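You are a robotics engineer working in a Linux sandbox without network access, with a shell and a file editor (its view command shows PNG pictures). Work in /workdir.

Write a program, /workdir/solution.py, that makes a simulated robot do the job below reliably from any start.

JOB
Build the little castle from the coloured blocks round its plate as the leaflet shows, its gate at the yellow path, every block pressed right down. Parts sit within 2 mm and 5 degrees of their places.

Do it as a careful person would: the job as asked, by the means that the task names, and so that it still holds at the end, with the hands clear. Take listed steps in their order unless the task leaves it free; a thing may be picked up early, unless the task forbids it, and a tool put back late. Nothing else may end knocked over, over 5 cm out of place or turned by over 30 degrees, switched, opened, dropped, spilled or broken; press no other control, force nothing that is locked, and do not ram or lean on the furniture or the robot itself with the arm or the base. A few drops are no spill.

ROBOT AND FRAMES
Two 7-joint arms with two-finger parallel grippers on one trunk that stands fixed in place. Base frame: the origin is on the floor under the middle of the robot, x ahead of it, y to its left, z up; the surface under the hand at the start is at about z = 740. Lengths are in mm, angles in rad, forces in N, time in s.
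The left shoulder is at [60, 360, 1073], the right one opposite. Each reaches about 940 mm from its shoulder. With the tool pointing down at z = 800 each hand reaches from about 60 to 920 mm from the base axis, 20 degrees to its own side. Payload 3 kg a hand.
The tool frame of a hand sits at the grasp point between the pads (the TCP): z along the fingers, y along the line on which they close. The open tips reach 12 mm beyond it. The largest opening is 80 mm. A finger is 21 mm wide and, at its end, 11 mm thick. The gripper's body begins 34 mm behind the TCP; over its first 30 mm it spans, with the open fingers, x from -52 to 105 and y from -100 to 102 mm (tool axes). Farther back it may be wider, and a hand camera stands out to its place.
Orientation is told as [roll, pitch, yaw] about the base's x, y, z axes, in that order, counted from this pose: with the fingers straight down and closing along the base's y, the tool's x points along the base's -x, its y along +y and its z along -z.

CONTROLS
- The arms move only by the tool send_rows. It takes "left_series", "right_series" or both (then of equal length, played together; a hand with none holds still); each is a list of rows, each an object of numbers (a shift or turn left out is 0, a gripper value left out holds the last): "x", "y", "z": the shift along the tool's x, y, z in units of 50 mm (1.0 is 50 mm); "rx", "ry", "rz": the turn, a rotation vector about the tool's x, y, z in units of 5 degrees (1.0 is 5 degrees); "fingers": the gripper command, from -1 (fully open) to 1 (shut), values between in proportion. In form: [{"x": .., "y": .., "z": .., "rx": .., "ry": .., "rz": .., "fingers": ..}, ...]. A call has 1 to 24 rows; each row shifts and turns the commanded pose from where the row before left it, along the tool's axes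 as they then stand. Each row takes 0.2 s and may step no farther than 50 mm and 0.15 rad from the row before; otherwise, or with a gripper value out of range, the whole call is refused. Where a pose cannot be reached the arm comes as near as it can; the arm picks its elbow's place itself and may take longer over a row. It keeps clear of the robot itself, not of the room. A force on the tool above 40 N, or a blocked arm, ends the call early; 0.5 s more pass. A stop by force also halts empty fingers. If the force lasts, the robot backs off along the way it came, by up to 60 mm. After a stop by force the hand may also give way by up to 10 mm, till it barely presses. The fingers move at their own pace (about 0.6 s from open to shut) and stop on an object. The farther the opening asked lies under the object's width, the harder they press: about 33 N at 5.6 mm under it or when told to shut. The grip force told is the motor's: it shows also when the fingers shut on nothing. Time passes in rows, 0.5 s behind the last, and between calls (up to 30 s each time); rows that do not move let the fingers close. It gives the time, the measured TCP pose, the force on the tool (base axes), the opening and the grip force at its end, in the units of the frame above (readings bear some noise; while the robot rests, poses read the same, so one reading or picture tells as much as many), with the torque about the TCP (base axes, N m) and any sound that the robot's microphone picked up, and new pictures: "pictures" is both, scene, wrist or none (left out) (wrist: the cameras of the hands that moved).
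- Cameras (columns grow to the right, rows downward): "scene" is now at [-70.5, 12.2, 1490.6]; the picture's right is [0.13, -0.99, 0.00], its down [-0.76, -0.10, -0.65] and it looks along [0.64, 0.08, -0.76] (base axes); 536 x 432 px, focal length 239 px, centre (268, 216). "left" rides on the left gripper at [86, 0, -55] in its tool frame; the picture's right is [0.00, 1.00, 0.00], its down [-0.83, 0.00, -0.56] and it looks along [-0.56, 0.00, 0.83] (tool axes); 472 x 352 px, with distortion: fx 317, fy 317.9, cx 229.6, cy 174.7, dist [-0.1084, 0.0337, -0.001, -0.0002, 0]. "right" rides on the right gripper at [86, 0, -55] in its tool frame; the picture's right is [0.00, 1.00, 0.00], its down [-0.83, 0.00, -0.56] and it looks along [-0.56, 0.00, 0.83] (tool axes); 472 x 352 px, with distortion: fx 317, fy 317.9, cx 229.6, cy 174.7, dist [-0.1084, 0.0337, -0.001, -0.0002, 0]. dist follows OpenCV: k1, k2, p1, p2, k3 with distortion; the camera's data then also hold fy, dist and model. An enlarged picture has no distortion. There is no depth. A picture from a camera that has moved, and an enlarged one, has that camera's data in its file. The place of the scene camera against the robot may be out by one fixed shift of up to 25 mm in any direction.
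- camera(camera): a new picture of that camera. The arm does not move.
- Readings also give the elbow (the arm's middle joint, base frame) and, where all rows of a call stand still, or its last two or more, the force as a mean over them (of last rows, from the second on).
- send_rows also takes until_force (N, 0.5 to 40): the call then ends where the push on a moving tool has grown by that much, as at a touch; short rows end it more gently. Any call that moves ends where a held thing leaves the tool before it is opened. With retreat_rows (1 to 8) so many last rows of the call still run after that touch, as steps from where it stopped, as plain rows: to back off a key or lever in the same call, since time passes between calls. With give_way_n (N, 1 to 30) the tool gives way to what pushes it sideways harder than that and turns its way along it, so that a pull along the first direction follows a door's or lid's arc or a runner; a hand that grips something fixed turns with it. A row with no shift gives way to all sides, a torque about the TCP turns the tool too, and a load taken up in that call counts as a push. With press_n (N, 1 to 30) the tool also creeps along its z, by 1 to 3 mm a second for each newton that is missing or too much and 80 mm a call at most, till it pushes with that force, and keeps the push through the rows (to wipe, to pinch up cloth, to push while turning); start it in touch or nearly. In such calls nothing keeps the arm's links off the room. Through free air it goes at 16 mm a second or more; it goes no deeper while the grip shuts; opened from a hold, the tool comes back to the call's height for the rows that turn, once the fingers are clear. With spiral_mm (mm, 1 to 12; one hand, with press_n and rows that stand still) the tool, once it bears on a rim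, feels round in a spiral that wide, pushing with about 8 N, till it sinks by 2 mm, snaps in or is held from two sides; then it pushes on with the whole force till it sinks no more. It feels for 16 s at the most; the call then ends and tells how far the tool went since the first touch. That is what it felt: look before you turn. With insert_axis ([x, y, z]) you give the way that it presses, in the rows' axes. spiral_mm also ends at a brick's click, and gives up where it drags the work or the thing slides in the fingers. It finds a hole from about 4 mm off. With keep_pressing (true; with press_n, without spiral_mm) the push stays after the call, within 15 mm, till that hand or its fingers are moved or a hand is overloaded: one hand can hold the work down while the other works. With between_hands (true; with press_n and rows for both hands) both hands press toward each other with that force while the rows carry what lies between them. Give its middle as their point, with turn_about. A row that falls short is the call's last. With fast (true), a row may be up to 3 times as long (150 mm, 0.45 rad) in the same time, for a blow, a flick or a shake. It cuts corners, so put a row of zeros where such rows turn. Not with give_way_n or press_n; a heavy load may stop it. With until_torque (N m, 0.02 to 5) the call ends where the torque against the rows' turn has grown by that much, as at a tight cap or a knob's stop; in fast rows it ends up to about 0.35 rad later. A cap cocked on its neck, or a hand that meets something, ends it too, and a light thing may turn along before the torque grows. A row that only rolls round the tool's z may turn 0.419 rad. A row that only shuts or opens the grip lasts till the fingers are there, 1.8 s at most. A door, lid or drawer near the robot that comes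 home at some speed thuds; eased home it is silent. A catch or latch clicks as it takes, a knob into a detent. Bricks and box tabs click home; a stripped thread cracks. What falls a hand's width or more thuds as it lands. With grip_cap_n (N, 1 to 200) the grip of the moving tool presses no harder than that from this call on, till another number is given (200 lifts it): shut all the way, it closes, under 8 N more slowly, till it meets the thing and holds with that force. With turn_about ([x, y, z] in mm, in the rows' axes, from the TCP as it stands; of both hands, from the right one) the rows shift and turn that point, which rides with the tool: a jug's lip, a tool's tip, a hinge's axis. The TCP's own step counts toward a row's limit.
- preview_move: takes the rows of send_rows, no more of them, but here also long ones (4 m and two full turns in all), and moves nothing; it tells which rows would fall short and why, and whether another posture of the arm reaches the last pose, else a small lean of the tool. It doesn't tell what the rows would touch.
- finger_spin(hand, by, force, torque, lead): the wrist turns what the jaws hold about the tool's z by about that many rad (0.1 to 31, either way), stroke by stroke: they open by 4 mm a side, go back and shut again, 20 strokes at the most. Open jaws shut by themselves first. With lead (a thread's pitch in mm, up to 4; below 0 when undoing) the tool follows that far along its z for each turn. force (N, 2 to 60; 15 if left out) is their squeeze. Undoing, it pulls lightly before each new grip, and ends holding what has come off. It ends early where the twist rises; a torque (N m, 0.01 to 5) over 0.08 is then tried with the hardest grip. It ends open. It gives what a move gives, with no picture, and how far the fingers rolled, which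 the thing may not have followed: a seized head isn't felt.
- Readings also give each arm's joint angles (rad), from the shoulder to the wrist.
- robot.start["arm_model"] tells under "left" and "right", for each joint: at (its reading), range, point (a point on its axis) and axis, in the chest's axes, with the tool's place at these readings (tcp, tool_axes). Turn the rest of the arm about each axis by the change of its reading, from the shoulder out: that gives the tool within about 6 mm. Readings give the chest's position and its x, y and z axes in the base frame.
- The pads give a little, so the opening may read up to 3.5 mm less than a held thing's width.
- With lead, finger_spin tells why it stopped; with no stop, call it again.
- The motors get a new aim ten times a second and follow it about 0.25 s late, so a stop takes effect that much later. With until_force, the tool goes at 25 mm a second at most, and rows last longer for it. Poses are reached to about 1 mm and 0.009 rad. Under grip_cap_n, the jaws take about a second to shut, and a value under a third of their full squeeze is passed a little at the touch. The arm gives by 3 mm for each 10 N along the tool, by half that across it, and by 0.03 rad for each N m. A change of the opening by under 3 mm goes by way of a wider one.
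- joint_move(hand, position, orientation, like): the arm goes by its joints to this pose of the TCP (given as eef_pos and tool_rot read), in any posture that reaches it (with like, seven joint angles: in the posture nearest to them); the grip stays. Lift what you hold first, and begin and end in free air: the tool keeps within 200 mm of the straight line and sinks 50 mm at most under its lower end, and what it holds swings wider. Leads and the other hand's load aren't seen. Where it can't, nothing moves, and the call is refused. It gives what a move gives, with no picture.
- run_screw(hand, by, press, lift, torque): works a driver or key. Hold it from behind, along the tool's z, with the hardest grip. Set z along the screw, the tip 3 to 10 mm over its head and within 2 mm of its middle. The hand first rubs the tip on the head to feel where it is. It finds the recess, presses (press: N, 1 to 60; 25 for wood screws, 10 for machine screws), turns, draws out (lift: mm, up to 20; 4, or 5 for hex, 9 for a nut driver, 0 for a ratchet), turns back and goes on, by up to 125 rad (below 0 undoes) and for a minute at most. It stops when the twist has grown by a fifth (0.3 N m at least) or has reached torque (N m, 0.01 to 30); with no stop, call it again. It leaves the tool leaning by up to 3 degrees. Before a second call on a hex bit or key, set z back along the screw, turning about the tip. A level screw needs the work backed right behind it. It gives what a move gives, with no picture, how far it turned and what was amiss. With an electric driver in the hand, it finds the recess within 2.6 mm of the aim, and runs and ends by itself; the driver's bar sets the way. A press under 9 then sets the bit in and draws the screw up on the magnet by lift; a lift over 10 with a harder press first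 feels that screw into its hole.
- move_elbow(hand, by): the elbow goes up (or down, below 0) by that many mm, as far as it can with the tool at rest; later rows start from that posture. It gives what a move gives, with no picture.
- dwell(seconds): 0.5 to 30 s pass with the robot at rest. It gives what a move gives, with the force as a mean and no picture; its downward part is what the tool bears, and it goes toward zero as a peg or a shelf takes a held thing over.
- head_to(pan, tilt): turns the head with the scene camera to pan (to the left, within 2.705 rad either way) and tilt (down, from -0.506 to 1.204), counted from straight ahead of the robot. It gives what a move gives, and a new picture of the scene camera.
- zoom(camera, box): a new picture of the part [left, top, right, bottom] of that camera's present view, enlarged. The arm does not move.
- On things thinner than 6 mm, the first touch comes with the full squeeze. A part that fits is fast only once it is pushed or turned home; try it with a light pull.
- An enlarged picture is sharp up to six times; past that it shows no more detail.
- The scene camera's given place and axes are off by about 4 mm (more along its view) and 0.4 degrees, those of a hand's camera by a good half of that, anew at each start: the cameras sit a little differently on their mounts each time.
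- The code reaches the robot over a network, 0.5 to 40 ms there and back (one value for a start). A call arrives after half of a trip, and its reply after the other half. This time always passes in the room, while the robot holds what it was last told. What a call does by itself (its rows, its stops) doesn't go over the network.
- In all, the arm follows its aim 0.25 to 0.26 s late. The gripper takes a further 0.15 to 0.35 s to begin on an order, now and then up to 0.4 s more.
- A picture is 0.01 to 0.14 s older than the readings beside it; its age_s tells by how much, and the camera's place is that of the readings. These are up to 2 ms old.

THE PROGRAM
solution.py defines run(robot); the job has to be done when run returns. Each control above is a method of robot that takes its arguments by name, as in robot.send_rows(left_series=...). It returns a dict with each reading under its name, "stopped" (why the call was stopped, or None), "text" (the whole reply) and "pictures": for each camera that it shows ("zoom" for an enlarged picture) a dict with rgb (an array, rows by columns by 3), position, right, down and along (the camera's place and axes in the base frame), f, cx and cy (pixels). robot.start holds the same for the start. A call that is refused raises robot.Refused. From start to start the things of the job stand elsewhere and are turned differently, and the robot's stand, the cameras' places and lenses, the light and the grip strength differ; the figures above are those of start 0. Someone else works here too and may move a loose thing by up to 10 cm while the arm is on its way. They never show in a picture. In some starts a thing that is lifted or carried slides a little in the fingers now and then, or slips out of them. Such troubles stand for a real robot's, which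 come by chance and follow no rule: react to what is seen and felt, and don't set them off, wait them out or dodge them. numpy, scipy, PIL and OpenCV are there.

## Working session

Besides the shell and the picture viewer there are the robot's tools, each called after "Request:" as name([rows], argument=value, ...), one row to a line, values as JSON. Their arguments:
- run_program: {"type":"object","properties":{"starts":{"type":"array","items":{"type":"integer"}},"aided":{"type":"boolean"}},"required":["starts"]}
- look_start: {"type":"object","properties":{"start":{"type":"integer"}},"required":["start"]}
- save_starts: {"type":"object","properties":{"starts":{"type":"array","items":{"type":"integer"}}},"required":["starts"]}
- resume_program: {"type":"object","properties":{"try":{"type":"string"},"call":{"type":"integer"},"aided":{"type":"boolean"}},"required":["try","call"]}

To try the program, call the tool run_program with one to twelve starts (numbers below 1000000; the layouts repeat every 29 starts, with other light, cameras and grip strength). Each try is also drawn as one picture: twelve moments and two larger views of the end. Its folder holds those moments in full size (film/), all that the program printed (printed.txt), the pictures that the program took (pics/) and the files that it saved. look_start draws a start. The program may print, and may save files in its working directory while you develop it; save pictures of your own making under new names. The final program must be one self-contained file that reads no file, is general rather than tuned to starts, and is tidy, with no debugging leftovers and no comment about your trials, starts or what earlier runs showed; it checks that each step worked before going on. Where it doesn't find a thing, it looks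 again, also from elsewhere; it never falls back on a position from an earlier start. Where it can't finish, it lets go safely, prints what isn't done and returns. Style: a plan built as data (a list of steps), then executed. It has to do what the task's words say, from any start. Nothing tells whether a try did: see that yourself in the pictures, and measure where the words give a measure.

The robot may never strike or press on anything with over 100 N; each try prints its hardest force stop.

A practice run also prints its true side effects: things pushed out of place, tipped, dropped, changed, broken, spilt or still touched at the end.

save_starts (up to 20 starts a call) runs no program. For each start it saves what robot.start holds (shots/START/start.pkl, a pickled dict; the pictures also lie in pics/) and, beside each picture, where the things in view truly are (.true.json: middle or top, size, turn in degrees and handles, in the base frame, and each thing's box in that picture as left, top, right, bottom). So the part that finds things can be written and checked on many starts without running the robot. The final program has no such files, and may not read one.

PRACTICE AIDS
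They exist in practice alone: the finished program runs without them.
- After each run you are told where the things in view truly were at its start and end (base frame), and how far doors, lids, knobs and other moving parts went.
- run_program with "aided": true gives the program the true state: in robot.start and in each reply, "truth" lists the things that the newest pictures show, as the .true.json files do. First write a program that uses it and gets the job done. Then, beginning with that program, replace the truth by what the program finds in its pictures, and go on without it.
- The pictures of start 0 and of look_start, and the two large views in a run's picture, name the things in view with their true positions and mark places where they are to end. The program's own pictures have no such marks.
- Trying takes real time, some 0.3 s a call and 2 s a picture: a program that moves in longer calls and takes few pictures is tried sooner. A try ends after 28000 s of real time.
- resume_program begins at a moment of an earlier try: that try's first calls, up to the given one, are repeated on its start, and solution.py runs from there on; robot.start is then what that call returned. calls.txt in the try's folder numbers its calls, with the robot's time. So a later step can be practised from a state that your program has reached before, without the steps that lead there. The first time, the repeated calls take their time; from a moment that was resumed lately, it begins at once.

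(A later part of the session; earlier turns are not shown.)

```bash
cd /workdir; cat src/b_vision.py
```

```text
# ---------------------------------------------------------------- pictures

def classify(rgb):
    """Label pixels by their colour ratios, which light and shade hardly change."""
    log = np.log(cv2.GaussianBlur(rgb, (0, 0), 0.7) + 4)
    redness, yellowness = log[..., 0] - log[..., 1], log[..., 1] - log[..., 2]
    labels = np.full(redness.shape, WOOD, np.uint8)
    labels[redness + yellowness < 0.45] = GREY
    labels[yellowness - 2 * redness > 0.6] = YELLOW
    labels[redness < -0.24] = GREEN
    labels[yellowness < -0.12] = BLUE
    labels[redness > 0.72] = RED
    return labels


def sample(image, pixels, interpolation=cv2.INTER_NEAREST, outside=UNSEEN):
    pixels = pixels.astype(np.float32)
    return cv2.remap(image, pixels[..., 0], pixels[..., 1], interpolation, borderValue=outside)


def grown(mask, radius):
    size = 2 * int(round(radius)) + 1
    return cv2.dilate(mask.astype(np.uint8), cv2.getStructuringElement(cv2.MORPH_ELLIPSE, (size, size))) > 0


class Picture:
    """An undistorted, labelled picture. A hand's picture is placed by the tool and the arm's mount."""

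    def __init__(self, data, arm=None):
        self.focal = np.array([data["f"], data.get("fy", data["f"])])
        self.middle = np.array([data["cx"], data["cy"]]) - 0.5
        rgb = data["rgb"]
        if data.get("dist") is not None:
            matrix = np.vstack([np.c_[np.diag(self.focal), self.middle], (0, 0, 1)])
            rgb = cv2.undistort(rgb, matrix, np.array(data["dist"], float))
        self.rgb = rgb.astype(np.float32)
        self.labels = classify(self.rgb)
        if arm is None:
            self.camera = frame(data["position"], np.c_[data["right"], data["down"], data["along"]])
        else:
            self.tool = arm.tool
            self.camera = arm.tool @ arm.mount
            fingers = grown(self.silhouette(finger_shape(arm.gap + 3), arm.tool), 14)
            self.labels[fingers & np.isin(self.labels, BACKGROUND)] = UNSEEN

    def pixels(self, points):
        """Where points given in the camera's frame show."""
        return points[..., :2] / np.maximum(points[..., 2:], 5.0) * self.focal + self.middle

    def project(self, points):
        return self.pixels(transform(inverse(self.camera), points))

    def scale(self, point):
        """Pixels per mm at a point."""
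        return self.focal[0] / max(transform(inverse(self.camera), point)[2], 30.0)

    def shows(self, point, margin=0.0):
        pixel, border = self.project(point), margin * self.scale(point)
        return bool(np.all(pixel > border) and np.all(pixel < np.array(self.labels.shape[::-1]) - border))

    def fill(self, parts):
        mask = np.zeros(self.labels.shape, np.uint8)
        for pixels in parts:
            hull = cv2.convexHull(np.clip(pixels * 16, -3e5, 3e5).round().astype(np.int32))
            cv2.fillConvexPoly(mask, hull, 1, shift=4)
        return mask

    def silhouette(self, shape, pose):
        return self.fill([self.project(transform(pose, part)) for part in shape]) > 0

    def outline(self, shape, relative):
        """Points on the outline of a shape posed in the camera's frame, with their pixels and normals."""
        parts = [self.pixels(transform(relative, part)) for part in shape]
        points, normals = [], []
        for part, pixels in zip(shape, parts):
            first = cv2.convexHull(pixels.astype(np.float32), returnPoints=False)[:, 0]
            second = np.roll(first, -1)
            sides = pixels[second] - pixels[first]
            lengths = np.hypot(*sides.T) + 1e-9
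            ends = np.cumsum(lengths)
            marks = np.arange(1.0, ends[-1], max(3.0, ends[-1] / 400))
            side = np.searchsorted(ends, marks)
            back = ((ends[side] - marks) / lengths[side])[:, None]
            points.append(part[first[side]] * back + part[second[side]] * (1 - back))
            normals.append(sides[side, ::-1] * (1, -1) / lengths[side, None])
        points, normals = np.vstack(points), np.vstack(normals)
        pixels = self.pixels(transform(relative, points))
        if len(points):
            free = sample(self.fill(parts), (pixels + 2.5 * normals)[None])[0] == 0
            points, pixels, normals = points[free], pixels[free], normals[free]
        return points, pixels, normals

    def edges(self, pixels, normals, inside, outside, reach):
        """How far along each normal the nearest change from inside to outside lies; nan for none."""
        steps = np.arange(-reach - 3, reach + 3.1, 0.5)
        labels = sample(self.labels, pixels[:, None] + normals[:, None] * steps[:, None])
        within, beyond = np.isin(labels, inside), np.isin(labels, outside)
        windows = np.lib.stride_tricks.sliding_window_view
        changes = windows(within, 12, 1)[..., :6].all(2) & ~within[:, 6:-5] & windows(beyond, 12, 1)[..., 9:].all(2)
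        places = steps[5:-6] + 0.25
        offsets = places[np.where(changes, np.abs(places), np.inf).argmin(1)]
        across = np.arange(-2.5, 2.6, 0.5)
        for _ in range(2):
            line = pixels[:, None] + normals[:, None] * (offsets[:, None] + across)[..., None]
            colours = sample(self.rgb, line, cv2.INTER_LINEAR)
            colours = colours - colours[:, -1:]
            contrast = (colours[:, 0] ** 2).sum(1)
            share = np.clip((colours * colours[:, :1]).sum(2) / (contrast[:, None] + 1), 0, 1)
            offsets = offsets + share.sum(1) / 2 - 2.75
        return np.where(changes.any(1) & (contrast > 100), offsets, np.nan)


# A shape seen in a picture: relative(values) is its pose in the camera's frame,
# inside and outside are the labels at its outline, and screen holds what may hide it.
Sight = namedtuple("Sight", "picture shape relative inside outside screen", defaults=(None,))


def find_outline(sight, values, reach):
    """The outline points of a sight that meet an edge within reach (mm), their normals and those edges."""
    picture, relative = sight.picture, sight.relative(values)
    points, pixels, normals = picture.outline(sight.shape, relative)
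    if len(points) and sight.screen is not None:
        shown = ~sight.screen.hide(transform(picture.camera @ relative, points), picture.camera[:3, 3])
        points, pixels, normals = points[shown], pixels[shown], normals[shown]
    if not len(points):
        return points, normals, pixels, 1.0
    span = max(3.0, reach * picture.focal[0] / max(relative[2, 3], 30.0))
    offsets = picture.edges(pixels, normals, sight.inside, sight.outside, span)
    met = np.isfinite(offsets)
    return points[met], normals[met], pixels[met] + normals[met] * offsets[met, None], span


def fit(start, spreads, sights, reaches):
    """Adjust the values until the outlines lie on the pictures' edges.

    Gives the values and the number of outline points that agree with them.
    """
    start = np.array(start, float)
    values, stiffness, agreeing = start.copy(), 1 / np.array(spreads, float) ** 2, 0
    for reach in reaches:
        outlines = [find_outline(sight, values, reach) for sight in sights]

        def misfit(trial):
            return np.concatenate([np.zeros(0)] + [
                ((sight.picture.pixels(transform(sight.relative(trial), points)) - edges) * normals).sum(1)
                for sight, (points, normals, edges, _) in zip(sights, outlines)])

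        errors = misfit(values)
        if len(errors) < 10:
            return values, 0
        tolerance = np.concatenate([np.full(len(points), span / 4) for points, _, _, span in outlines])
        slopes = np.stack([(misfit(values + 1e-4 * axis) - errors) / 1e-4 for axis in np.eye(len(values))], 1)
        step = np.zeros(len(values))
        for _ in range(8):
            weights = 1 / (1 + ((errors + slopes @ step) / tolerance) ** 2)
            step = -np.linalg.solve(slopes.T @ (slopes * weights[:, None]) + np.diag(stiffness),
                                    slopes.T @ (weights * errors) + stiffness * (values - start))
        values = values + step
        agreeing = int((np.abs(errors + slopes @ step) < 2 * tolerance).sum())
    return values, agreeing


def fit_thing(shape, colour, pose_of, spreads, pictures, reaches, screen=None):
    """The pose, among those of pose_of(values), in which a one-coloured shape suits the pictures best."""
    outside = [label for label in (*BACKGROUND, *COLOURS) if label != colour] if colour in COLOURS else [WOOD]
    sights = [Sight(picture, shape, lambda values, view=inverse(picture.camera): view @ pose_of(values),
                    [colour], outside, screen) for picture in pictures]
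    values, agreeing = fit(np.zeros(len(spreads)), spreads, sights, reaches)
    return pose_of(values), agreeing


def sliding(pose, pivot):
    """Poses reached by shifting along x and y and turning about the upright through pivot."""
    return lambda values: level(*(pivot + (values[0], values[1], 0)), values[2]) @ frame(-pivot) @ pose


Match = namedtuple("Match", "seen fill spill gain")


def match(block, pictures, others=()):
    """How well a block explains the pictures.

    seen: the area of its colour in its silhouettes; fill: the share of that against background;
    spill: the share of its surroundings with its colour that no other block accounts for.
    """
    own = empty = spilt = around = 0.0
    for picture in pictures:
        scale = picture.scale(block.centre())
        inside = picture.silhouette(block.shape, block.pose)
        coloured = picture.labels == block.colour
        for other in others:
            if other.colour == block.colour and np.linalg.norm(other.centre() - block.centre()) < 250:
                coloured &= ~grown(picture.silhouette(other.shape, other.pose), 1 + scale)
        away = cv2.distanceTransform((~inside).astype(np.uint8), cv2.DIST_L2, 3)
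        ring = (away > 1 + 1.5 * scale) & (away < 1 + 6 * scale)
        own += (inside & coloured).sum() / scale ** 2
        empty += (picture.labels[inside] <= GREY).sum() / scale ** 2
        spilt += (ring & coloured).sum() / scale ** 2
        around += ring.sum() / scale ** 2
    return Match(own, own / (own + empty + 1), spilt / (around + 1), own - 2 * empty)


class Map:
    """A grid of cells on a level plane."""

    def __init__(self, low, high, cell):
        self.low, self.cell = np.array(low, float), cell
        self.x, self.y = np.meshgrid(np.arange(low[0], high[0], cell), np.arange(low[1], high[1], cell), indexing="ij")

    def points(self, z):
        return np.stack([self.x, self.y, np.full(self.x.shape, z)], -1)

    def labels(self, picture, z):
        return sample(picture.labels, picture.project(self.points(z)))

    def search(self, layers, patterns, radius, yaws, window=np.s_[:, :]):
        """The (x, y, yaw) at which the patterns, functions of local x and y, suit their layers best."""
        ticks = np.arange(-(radius // self.cell), radius // self.cell + 1) * self.cell
        x, y = np.meshgrid(ticks, ticks, indexing="ij")
        best = (-np.inf,)
        for yaw in yaws:
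            local = np.cos(yaw) * x + np.sin(yaw) * y, np.cos(yaw) * y - np.sin(yaw) * x
            score = sum(cv2.filter2D(layer[window].astype(np.float32), -1, pattern(*local).astype(np.float32),
                                     borderType=cv2.BORDER_CONSTANT) for layer, pattern in zip(layers, patterns))
            cell = np.unravel_index(score.argmax(), score.shape)
            best = max(best, (score[cell], self.x[window][cell], self.y[window][cell], yaw))
        return best[1:]


def rectangle(x, y, low, high, half_y):
    return (x >= low) & (x <= high) & (np.abs(y) <= half_y)


def spot_plate(picture, low, high):
    """Roughly where the grey plate with its yellow path lies."""
    grid = Map(low, high, 4.0)
    labels = grid.labels(picture, TABLE_Z + PLATE_THICK)
    half_x, half_y = PLATE_HALF

    def plate(x, y):
        return 2.0 * rectangle(x, y, -half_x, half_x, half_y) - rectangle(x, y, -half_x - 30, half_x + 30, half_y + 30)

    def path(x, y):
        return 4.0 * rectangle(x, y, -half_x, PATH_DEPTH - half_x, PATH_HALF)

    grey = (labels == GREY) - 1.0 * (labels == WOOD)
    x, y, yaw = grid.search([grey, (labels == YELLOW) - 0.5 * (labels == GREY)], [plate, path], 220,
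                            np.radians(np.arange(-180, 180, 4)))
    pose = level(x, y, TABLE_Z + PLATE_THICK, yaw)
    found = (picture.labels[picture.silhouette(PLATE_SHAPE, pose)] == GREY).sum()
    return pose if found > 0.5 * 4 * half_x * half_y * picture.scale(pose[:3, 3]) ** 2 * -picture.camera[2, 2] else None


def calibrate(pictures, mount, plate):
    """The camera's mount and the plate's pose that together explain one hand's pictures of the plate."""
    def mount_of(values):
        return mount @ frame(values[:3], turn(values[3:6]))

    def plate_of(values):
        return level(*(plate[:3, 3] + values[6:9]), heading(plate) + values[9])

    sights = []
    for picture in pictures:
        def relative(values, tool=picture.tool):
            return inverse(tool @ mount_of(values)) @ plate_of(values)
        sights += [Sight(picture, PLATE_SHAPE, relative, [GREY], [WOOD]),
                   Sight(picture, PATH_SHAPE, relative, [YELLOW, WOOD], [GREY])]
    values, agreeing = fit(np.zeros(10), [1] * 3 + [0.003] * 3 + [10, 10, 0.5, 0.1], sights, (14, 9, 5, 3, 2, 2))
    if agreeing < 120 * len(pictures):
        raise Mishap("the plate's outline is not clear in the hand's pictures")
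    return mount_of(values), plate_of(values)


def find_leaflet(pictures, plate):
    """The pose of the leaflet, from its pale lower edge behind the plate."""
    grid = Map(plate[:2, 3] + (PLATE_HALF[0], -600), plate[:2, 3] + (650, 600), 4.0)
    views = [grid.labels(picture, TABLE_Z + 2) for picture in pictures]
    pale, wood = (sum(1.0 * (labels == label) for labels in views) for label in BACKGROUND[::-1])
    layer = (pale - 2 * wood) / (pale + 2 * wood + 0.5)

    def edge(x, y):
        return 2.0 * rectangle(x, y, 0, 30, LEAFLET_HALF) - rectangle(x, y, -30, 30, LEAFLET_HALF + 30)

    x, y, yaw = grid.search([layer], [edge], 250, heading(plate) + np.radians(np.arange(-40, 41, 2)))
    pose = level(x, y, TABLE_Z + 2, yaw)
    pose, agreeing = fit_thing(LEAFLET_SHAPE, GREY, sliding(pose, pose[:3, 3]), (10, 10, 0.1),
                               [picture for picture in pictures if picture.shows(pose[:3, 3], -100)], (10, 6, 3))
    return pose if agreeing > 60 else None


def resting(studs, table):
    """The ways in which a block can rest: poses over the middle of its body, the upright one first."""
    middle, quarter = frame((0, 0, -COURSE / 2)), np.pi / 2
    poses = [frame((0, 0, table)),
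             frame((0, 0, table + WIDTH / 2), turn((quarter, 0, 0))) @ middle,
             frame((0, 0, table + HEIGHT), turn((2 * quarter, 0, 0)))]
    if studs > 1:
        poses.append(frame((0, 0, table + half_length(studs)), turn((0, quarter, 0))) @ middle)
    return poses


def best_views(pictures, point, count=3):
    def slant(picture):
        ray = point - picture.camera[:3, 3]
        return np.linalg.norm(ray) ** 2 / -ray[2]
    showing = [picture for picture in pictures if picture.shows(point, 45)]
    return sorted(showing or [picture for picture in pictures if picture.shows(point)], key=slant)[:count]


def settle(block, pictures, reaches, others):
    """The block, slid on the table to where its outline suits the pictures."""
    screen = Boxes([box for other in others for box in other.boxes()]) if others else None
    pose, _ = fit_thing(block.shape, block.colour, sliding(block.pose, block.centre()), (8, 8, 0.3),
                        pictures, reaches, screen)
    return block.at(pose)


def identify(grid, patch, window, colour, pictures, table, others):
    """The block that best explains a patch of footprint, if any does."""
    views = best_views(pictures, grid.points(table + 25)[patch].mean(0))
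    places = {}
    for studs in {slot.studs for slot in PLAN if slot.colour == colour} | {1}:
        def footprint(x, y, half=half_length(studs)):
            return rectangle(x, y, -half, half, WIDTH / 2)
        places[studs] = grid.search([2.0 * patch - 1], [footprint], 72, np.radians(np.arange(0, 180, 7.5)), window)

    def tried(studs, rest, quarters):
        x, y, yaw = places[1 if abs(rest[2, 0]) > 0.5 else studs]
        guess = Block(colour, studs, level(x, y, 0, yaw + quarters * np.pi / 2) @ rest)
        block = settle(guess, views, (9, 5, 3, 2), others)
        return match(block, views, others), block

    sizes = sorted({slot.studs for slot in PLAN if slot.colour == colour})
    trials = [tried(studs, resting(studs, table)[0], 0) for studs in sizes]
    fit_of, block = max(trials, key=lambda trial: trial[0].gain)
    if fit_of.fill < 0.9 or fit_of.spill > 0.03:
        trials += [tried(studs, rest, quarters) for studs in sizes for rest in resting(studs, table)[1:]
                   for quarters in ((0, 2) if studs > 1 and abs(rest[2, 0]) < 0.5 else range(4))]
        fit_of, block = max(trials, key=lambda trial: trial[0].gain * (1.03 if trial[1].upright() else 1))
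    return block if fit_of.fill > 0.8 and fit_of.seen > 600 else None


def find_blocks(pictures, grid, table, fixed, built):
    """The blocks on the table, found where all views agree that a column is filled with one colour."""
    votes = np.zeros((UNSEEN + 1, *grid.x.shape))
    for picture in pictures:
        castle = np.zeros(picture.labels.shape, bool)
        for block in built:
            castle |= picture.silhouette(block.shape, block.pose)
        labels = np.where(grown(castle, 2), UNSEEN, picture.labels).astype(np.uint8)
        for height in (5, 16, 27):
            votes += sample(labels, picture.project(grid.points(table + height))) == np.arange(UNSEEN + 1)[:, None, None]
    free = fixed.distance(grid.points(table + 5).reshape(-1, 3)).reshape(grid.x.shape) > 0
    leading = votes[RED:UNSEEN].argmax(0) + RED
    blocks = []
    for colour in COLOURS:
        filled = free & (leading == colour) & (votes[colour] >= 3) & (votes[colour] > 5 * (votes[WOOD] + votes[GREY]))
        while True:
            filled = cv2.morphologyEx(filled.astype(np.uint8), cv2.MORPH_OPEN, np.ones((4, 4), np.uint8))
            count, parts, stats, _ = cv2.connectedComponentsWithStats(filled, connectivity=4)
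            if count < 2 or stats[1:, cv2.CC_STAT_AREA].max() * grid.cell ** 2 < 350:
                break
            largest = 1 + stats[1:, cv2.CC_STAT_AREA].argmax()
            left, top, width, height = stats[largest, :4]
            window = np.s_[max(top - 25, 0):top + height + 25, max(left - 25, 0):left + width + 25]
            patch = parts == largest
            block = identify(grid, patch, window, colour, pictures, table, blocks + built)
            if block is not None:
                covered = Boxes(block.boxes()).distance(grid.points(table + 27)[patch]) < 7
                if covered.any():
                    blocks.append(block)
                    patch[patch] = covered
            filled[patch] = 0
    return blocks
```

```bash
cd /workdir; cat src/c_arm.py; cat base.py; ls runs; ls tmp
```

```text
# ---------------------------------------------------------------- the arms

NOMINAL_MOUNT = frame((86, 0, -55), turn((0, -0.597, 0)) @ turn((0, 0, np.pi / 2)))
OPEN = 80.0


def finger_shape(gap):
    """Both fingers in the tool's frame: each a tip and a shank that flares outward."""
    inner = gap / 2
    tip = corners((-10.5, inner, -5), (10.5, inner + 13, 12))
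    shank = np.array([(x, inner + y, z) for x in (-10.5, 10.5)
                      for y, z in ((7, -3), (13, -3), (26, -25), (26, -36), (12, -36))], float)
    return [part * (1, side, 1) for part in (tip, shank) for side in (1, -1)]


def surface(low, high, spacing):
    """Points on the faces of a box."""
    axes = [np.linspace(a, b, int(np.ceil((b - a) / spacing)) + 1) for a, b in zip(low, high)]
    points = np.array(list(itertools.product(*axes)))
    return points[((points == low) | (points == high)).any(1)]


@lru_cache(None)
def hand_spheres(gap):
    """The hand as spheres (x, y, z, radius) in the tool's frame."""
    groups = []
    for part in finger_shape(gap):
        between = (part[:, None] + part[None]).reshape(-1, 3) / 2
        groups.append((np.unique(between, axis=0), 0))
    groups += [(surface((-14, -96, -60), (14, 96, -40), 16), 7),
               (surface((-16, -88, -92), (16, 88, -62), 30), 18),
               (surface((-44, -10, -78), (-36, 10, -56), 22), 11),
               (surface((82, -5, -68), (96, 5, -52), 16), 13),
               (np.array([(40, 0, -90), (62, 0, -77)]), 13),
               (np.array([(0, 0, z) for z in (-120, -160, -200, -250)]), 60),
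               (np.array([(52, 52, -135), (52, -52, -135), (-52, 52, -135), (-52, -52, -135)]), 36)]
    return np.vstack([np.c_[points, np.full(len(points), radius)] for points, radius in groups])


class Arm:
    """One arm: where it is, where it was told to be, and how it gets elsewhere."""

    def __init__(self, robot, name):
        self.robot, self.name = robot, name
        self.side = 1 if name == "left" else -1
        self.shoulder = np.array([60.0, 360.0 * self.side, 1073.0])
        self.mount = NOMINAL_MOUNT
        self.read(robot.start)
        self.aim = self.tool

    def read(self, reply):
        self.tool = frame(reply[self.name + "_eef_pos"], pointing_down(*reply[self.name + "_tool_rot"]))
        self.gap = reply[self.name + "_finger_gap"]

    def look(self):
        return Picture(self.robot.camera(camera=self.name)["pictures"][self.name], self)

    def angles(self, pose):
        """The tool's lean from straight down, its yaw as the wrist counts it, and the middle of that range."""
        axis = np.cross((0, 0, -1), pose[:3, 2])
        lean = axis * np.arccos(np.clip(-pose[2, 2], -1, 1)) / (np.linalg.norm(axis) + 1e-12)
        upright = turn(-lean) @ pose[:3, :3]
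        outward = pose[:3, 3] - self.shoulder
        middle = np.arctan2(outward[1], outward[0]) - self.side * np.pi / 4
        return lean, middle + wrap(np.arctan2(-upright[0, 1], upright[1, 1]) - middle), middle

    def wrist(self, pose):
        behind = transform(pose, (0, 0, -207))
        inward = self.shoulder - behind
        inward -= pose[:3, 2] * (inward @ pose[:3, 2])
        return behind + 88 * inward / np.linalg.norm(inward)

    def reaches(self, pose, slack=0.0):
        lean, yaw, middle = self.angles(pose)
        stretch = np.linalg.norm(self.wrist(pose) - self.shoulder)
        return 225 - slack < stretch < 710 + slack and abs(yaw - middle) < 2.65 + slack / 50 and np.linalg.norm(lean) < 1.1

    def between(self, start, goal, shares):
        """Poses on the straight way from start to goal, turning the way that the wrist allows."""
        (lean, yaw, _), (goal_lean, goal_yaw, _) = self.angles(start), self.angles(goal)
        return [frame(start[:3, 3] + share * (goal[:3, 3] - start[:3, 3]),
                      turn(lean + share * (goal_lean - lean)) @ pointing_down(0, 0, yaw + share * (goal_yaw - yaw)))
                for share in shares]

    def steps(self, start, goal, length, angle):
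        """How many steps of this length and angle the way takes."""
        (lean, yaw, _), (goal_lean, goal_yaw, _) = self.angles(start), self.angles(goal)
        turning = np.linalg.norm(goal_lean - lean) + abs(goal_yaw - yaw)
        return int(np.ceil(max(np.linalg.norm(goal[:3, 3] - start[:3, 3]) / length, turning / angle, 1)))

    def way(self, start, goal, length, angle):
        count = self.steps(start, goal, length, angle)
        return self.between(start, goal, np.arange(1, count + 1) / count)

    def rows(self, poses):
        rows = []
        for before, after in zip([self.aim] + poses, poses):
            step = inverse(before) @ after
            numbers = np.r_[step[:3, 3] / 50, np.degrees(turn_vector(step[:3, :3])) / 5]
            rows.append(dict(zip(("x", "y", "z", "rx", "ry", "rz"), numbers.tolist())))
        return rows

    def can_follow(self, stations):
        """Whether the robot says that it can pass through these poses in turn."""
        poses = []
        for start, goal in zip([self.aim] + stations, stations):
            poses += self.way(start, goal, 400, 1.2)
        try:
            reply = self.robot.preview_move(**{self.name + "_series": self.rows(poses[:24])})
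        except self.robot.Refused:
            return True
        return "fall short" not in reply["text"]

    def send(self, poses, gap=None, **options):
        """Run through the poses, one a row. Gives the reason if the robot stopped early."""
        for first in range(0, len(poses), 24):
            batch = poses[first:first + 24]
            rows = self.rows(batch)
            if gap is not None:
                rows[0]["fingers"] = 1 - 2 * min(gap, OPEN) / OPEN
            reply = self.robot.send_rows(**{self.name + "_series": rows}, **options)
            self.read(reply)
            short = "out of reach" in reply["text"]
            self.aim = self.tool if reply["stopped"] or short else batch[-1]
            if reply["stopped"] or short:
                return reply["stopped"] or "a pose is out of reach"
        return None

    def move(self, goal, gap=None):
        """Go straight to a pose through free air, starting and ending gently."""
        count = self.steps(self.aim, goal, 31, 0.093) + 1
        shares = np.arange(1, count + 1) / count
        reason = self.send(self.between(self.aim, goal, shares ** 2 * (3 - 2 * shares)), gap)
        if reason:
            raise Mishap(reason)
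        if apart(self.tool, goal)[0] > 5:
            self.aim = self.tool

    def trim(self, goal):
        """Bring the measured pose onto the goal."""
        for _ in range(3):
            distance, angle = apart(self.tool, goal)
            if distance < 0.45 and angle < 0.008:
                break
            error = turn_vector(goal[:3, :3] @ self.tool[:3, :3].T)
            share = 1.0 if angle > 0.02 else 0.5 if angle > 0.006 else 0.0
            self.move(frame(self.aim[:3, 3] + goal[:3, 3] - self.tool[:3, 3], turn(share * error) @ self.aim[:3, :3]))

    def feel(self, direction, stages, force):
        """Advance by stages of (distance, step) till the push has grown by force. Gives whether it did."""
        marks = np.cumsum(np.concatenate([
            np.full(int(np.ceil(distance / step)), distance / np.ceil(distance / step)) for distance, step in stages]))
        reason = self.send([frame(mark * np.array(direction)) @ self.aim for mark in marks], until_force=force)
        if reason and "force" not in reason:
            raise Mishap(reason)
        return bool(reason)

    def fingers(self, gap):
        self.send([self.aim], gap)

import numpy as np, cv2, pickle
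from scipy.spatial.transform import Rotation as Rot
R0 = np.diag([-1.0, 1.0, -1.0])
def rotm(rpy): return Rot.from_euler("xyz", rpy).as_matrix() @ R0
def rows_to(p, R, p1, R1, step=45.0, turn=0.14, fingers=None):
    rv = Rot.from_matrix(R.T @ R1).as_rotvec()
    n = int(max(1, np.ceil(np.linalg.norm(p1 - p) / step), np.ceil(np.linalg.norm(rv) / turn)))
    rows = []
    for i in range(n):
        Ri = R @ Rot.from_rotvec(rv * i / n).as_matrix()
        d = Ri.T @ (p1 - p) / n / 50
        w = np.degrees(rv / n) / 5
        row = dict(zip(("x", "y", "z", "rx", "ry", "rz"), map(float, [*d, *w])))
        if fingers is not None: row["fingers"] = fingers
        rows.append(row)
    return rows
class Bot:
    def __init__(s, robot):
        s.robot = robot; s.r = robot.start
    def pose(s, h): return np.array(s.r[h + "_eef_pos"], float), rotm(s.r[h + "_tool_rot"])
    def go(s, h, p1, rpy, fingers=None, step=45.0, **kw):
        p, R = s.pose(h)
        rows = rows_to(p, R, np.array(p1, float), rotm(rpy), fingers=fingers, step=step)
        for i in range(0, len(rows), 24):
            s.r = s.robot.send_rows(**{h + "_series": rows[i:i + 24]}, **kw)
        print(h, "go", np.round(p1, 1), np.round(rpy, 3), "->", s.r[h + "_eef_pos"], s.r[h + "_tool_rot"], s.r[h + "_force"], s.r["stopped"], s.r["t"])
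        return s.r
002_start1
003_start0
004_start0
005_start0
006_start0
007_start0
008_start0
009_start0
010_start0
011_start0
012_start11
col.py
fit1.py
fit2.py
fit3.py
geo.py
leaf.py
m.png
m2.png
plate0.pkl
```

View /workdir/start0/pics/000_scene.png

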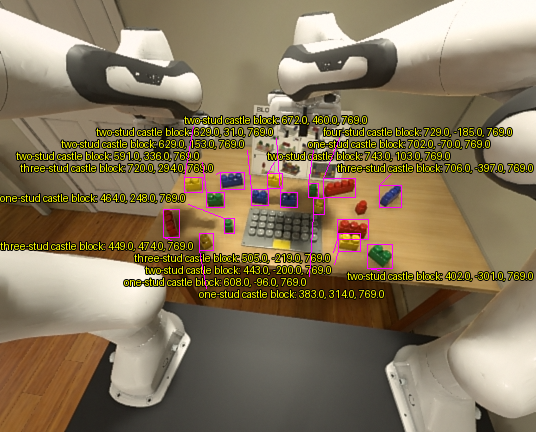

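```bash
cd /workdir; cat start0/pics/000_right.json; cat start0/pics/000_scene.json; cat shots/0/pics/*scene.true.json | head -c 2500; ls shots/0 shots/0/pics; ls runs/006_start0 runs/006_start0/pics runs/012_start11 runs/012_start11/pics; cat runs/006_start0/calls.txt | head -40
```

```text
{"position": [503.0, 6.9, 1147.5], "right": [0.0009, 1.0, -0.0009], "down": [0.8276, -0.0004, 0.5613], "along": [0.5613, -0.0013, -0.8276], "f": 317.0, "cx": 229.6, "cy": 174.7, "fy": 317.9, "dist": [-0.1084, 0.0337, -0.001, -0.0002, 0], "model": "radial", "age_s": 0.044}{"position": [-70.5, 12.2, 1490.6], "right": [0.1299, -0.9915, 0.0], "down": [-0.7557, -0.099, -0.6474], "along": [0.6419, 0.0841, -0.7621], "f": 239.1, "cx": 268.0, "cy": 216.0, "age_s": 0.035}{"time_s": 0.0, "things": [{"name": "three-stud castle block", "centre": [720.0, 294.0, 769.0], "size": [99.0, 33.0, 58.0], "yaw": -69.0, "tilt": 0, "foot_top_z": [740.0, 798.0], "box": [220, 172, 244, 189]}, {"name": "three-stud castle block", "centre": [706.0, -397.0, 769.0], "size": [99.0, 33.0, 58.0], "yaw": 137.0, "tilt": 0, "foot_top_z": [740.0, 798.0], "box": [379, 185, 401, 207]}, {"name": "three-stud castle block", "centre": [505.0, -219.0, 769.0], "size": [99.0, 33.0, 58.0], "yaw": -98.0, "tilt": 0, "foot_top_z": [740.0, 798.0], "box": [337, 219, 368, 239]}, {"name": "three-stud castle block", "centre": [449.0, 474.0, 769.0], "size": [99.0, 33.0, 58.0], "yaw": 31.0, "tilt": 0, "foot_top_z": [740.0, 798.0], "box": [163, 209, 179, 237]}, {"name": "two-stud castle block", "centre": [443.0, -200.0, 769.0], "size": [66.0, 33.0, 58.0], "yaw": -94.0, "tilt": 0, "foot_top_z": [740.0, 798.0], "box": [338, 233, 360, 251]}, {"name": "two-stud castle block", "centre": [743.0, 103.0, 769.0], "size": [66.0, 33.0, 58.0], "yaw": -98.0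, "tilt": 0, "foot_top_z": [740.0, 798.0], "box": [267, 173, 282, 188]}, {"name": "one-stud castle block", "centre": [464.0, 248.0, 769.0], "size": [33.0, 33.0, 58.0], "yaw": -79.0, "tilt": 0, "foot_top_z": [740.0, 798.0], "box": [224, 218, 234, 233]}, {"name": "one-stud castle block", "centre": [702.0, -70.0, 769.0], "size": [33.0, 33.0, 58.0], "yaw": 105.0, "tilt": 0, "foot_top_z": [740.0, 798.0], "box": [308, 183, 318, 197]}, {"name": "two-stud castle block", "centre": [591.0, 336.0, 769.0], "size": [66.0, 33.0, 58.0], "yaw": -80.0, "tilt": 0, "foot_top_z": [740.0, 798.0], "box": [206, 192, 224, 207]}, {"name": "two-stud castle block", "centre": [402.0, -301.0, 769.0], "size": [66.0, 33.0, 58.0], "yaw": 46.0, "tilt": 0, "foot_top_z": [740.0, 798.0], "box": [367, 244, 392, 268]}, {"name": "four-stud castle block", "centre": [729.0, -185.0, 769.0], "size": [132.0, 33.0, 58.0], "yaw": -67.0, "tilt": 0, "foot_top_z": [740.0, 798.0], "box": [323, 178, 355, 197]}, {"name": "two-stud castle block", "centre": [629.0, 153.0, 769.0], "size": [66.0, 33.0, 58.0], "yaw": -93.0, "tilt": 0, "foot_top_z": [740.0, 798.0], "box": [251, 189, 268, 205]}, {"name": "two-stud castle block", "centre": [629.0, 31.0, 769.0], "size": [66.0, 33.0, 58.0], "yaw": -86.0, "tilt": 0, "foot_top_z": [740.0, 798.0], "box": [280, 192, 297, 207]}, {"name": "one-stud castle block", "centre": [608.0, -96.0, 769.0], "size": [33.0, 33.0, 58.0], "yaw": -109.0, "tilt": 0, shots/0:
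pics
start.pkl

shots/0/pics:
000_left.json
000_left.png
000_left.true.json
000_right.json
000_right.png
000_right.true.json
000_scene.json
000_scene.png
000_scene.true.json
runs/006_start0:
calls.txt
data.pkl
film
film.png
pics
printed.txt
solution.py

runs/006_start0/pics:
000_left.json
000_left.png
000_right.json
000_right.png
000_scene.json
000_scene.png
005_right.json
005_right.png
006_right.json
006_right.png
007_right.json
007_right.png
008_right.json
008_right.png
009_right.json
009_right.png
011_right.json
011_right.png
012_right.json
012_right.png
013_right.json
013_right.png
014_right.json
014_right.png
015_right.json
015_right.png
016_right.json
016_right.png
018_right.json
018_right.png
019_right.json
019_right.png
020_right.json
020_right.png
021_right.json
021_right.png
022_zoom.json
022_zoom.png
023_right.json
023_right.png
025_zoom.json
025_zoom.png
026_right.json
026_right.png
027_zoom.json
027_zoom.png
028_right.json
028_right.png
029_zoom.json
029_zoom.png
030_right.json
030_right.png
032_zoom.json
032_zoom.png
033_right.json
033_right.png
034_zoom.json
034_zoom.png
037_scene.json
037_scene.png
040_left.json
040_left.png
040_scene.json
040_scene.png

runs/012_start11:
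calls.txt
film
film.png
pics
printed.txt
solution.py

runs/012_start11/pics:
000_left.json
000_left.png
000_right.json
000_right.png
000_scene.json
000_scene.png
1 1.4 s send_rows
2 1.4 s preview_move
3 1.5 s preview_move
4 1.5 s preview_move
5 3.0 s send_rows
6 3.0 s camera
7 4.5 s send_rows
8 4.6 s camera
9 7.5 s send_rows
10 7.5 s camera
11 8.9 s send_rows
12 8.9 s camera
13 11.7 s send_rows
14 11.8 s camera
15 16.7 s send_rows
16 16.7 s camera
17 19.7 s send_rows
18 19.7 s camera
19 21.4 s send_rows
20 21.4 s zoom
21 22.4 s send_rows
22 22.4 s zoom
23 23.9 s send_rows
24 24.0 s zoom
25 25.9 s send_rows
26 25.9 s zoom
27 28.9 s send_rows
28 28.9 s zoom
29 30.4 s send_rows
30 30.5 s zoom
31 34.0 s send_rows
32 36.1 s send_rows
33 38.6 s send_rows
34 40.5 s send_rows
35 42.8 s send_rows
```

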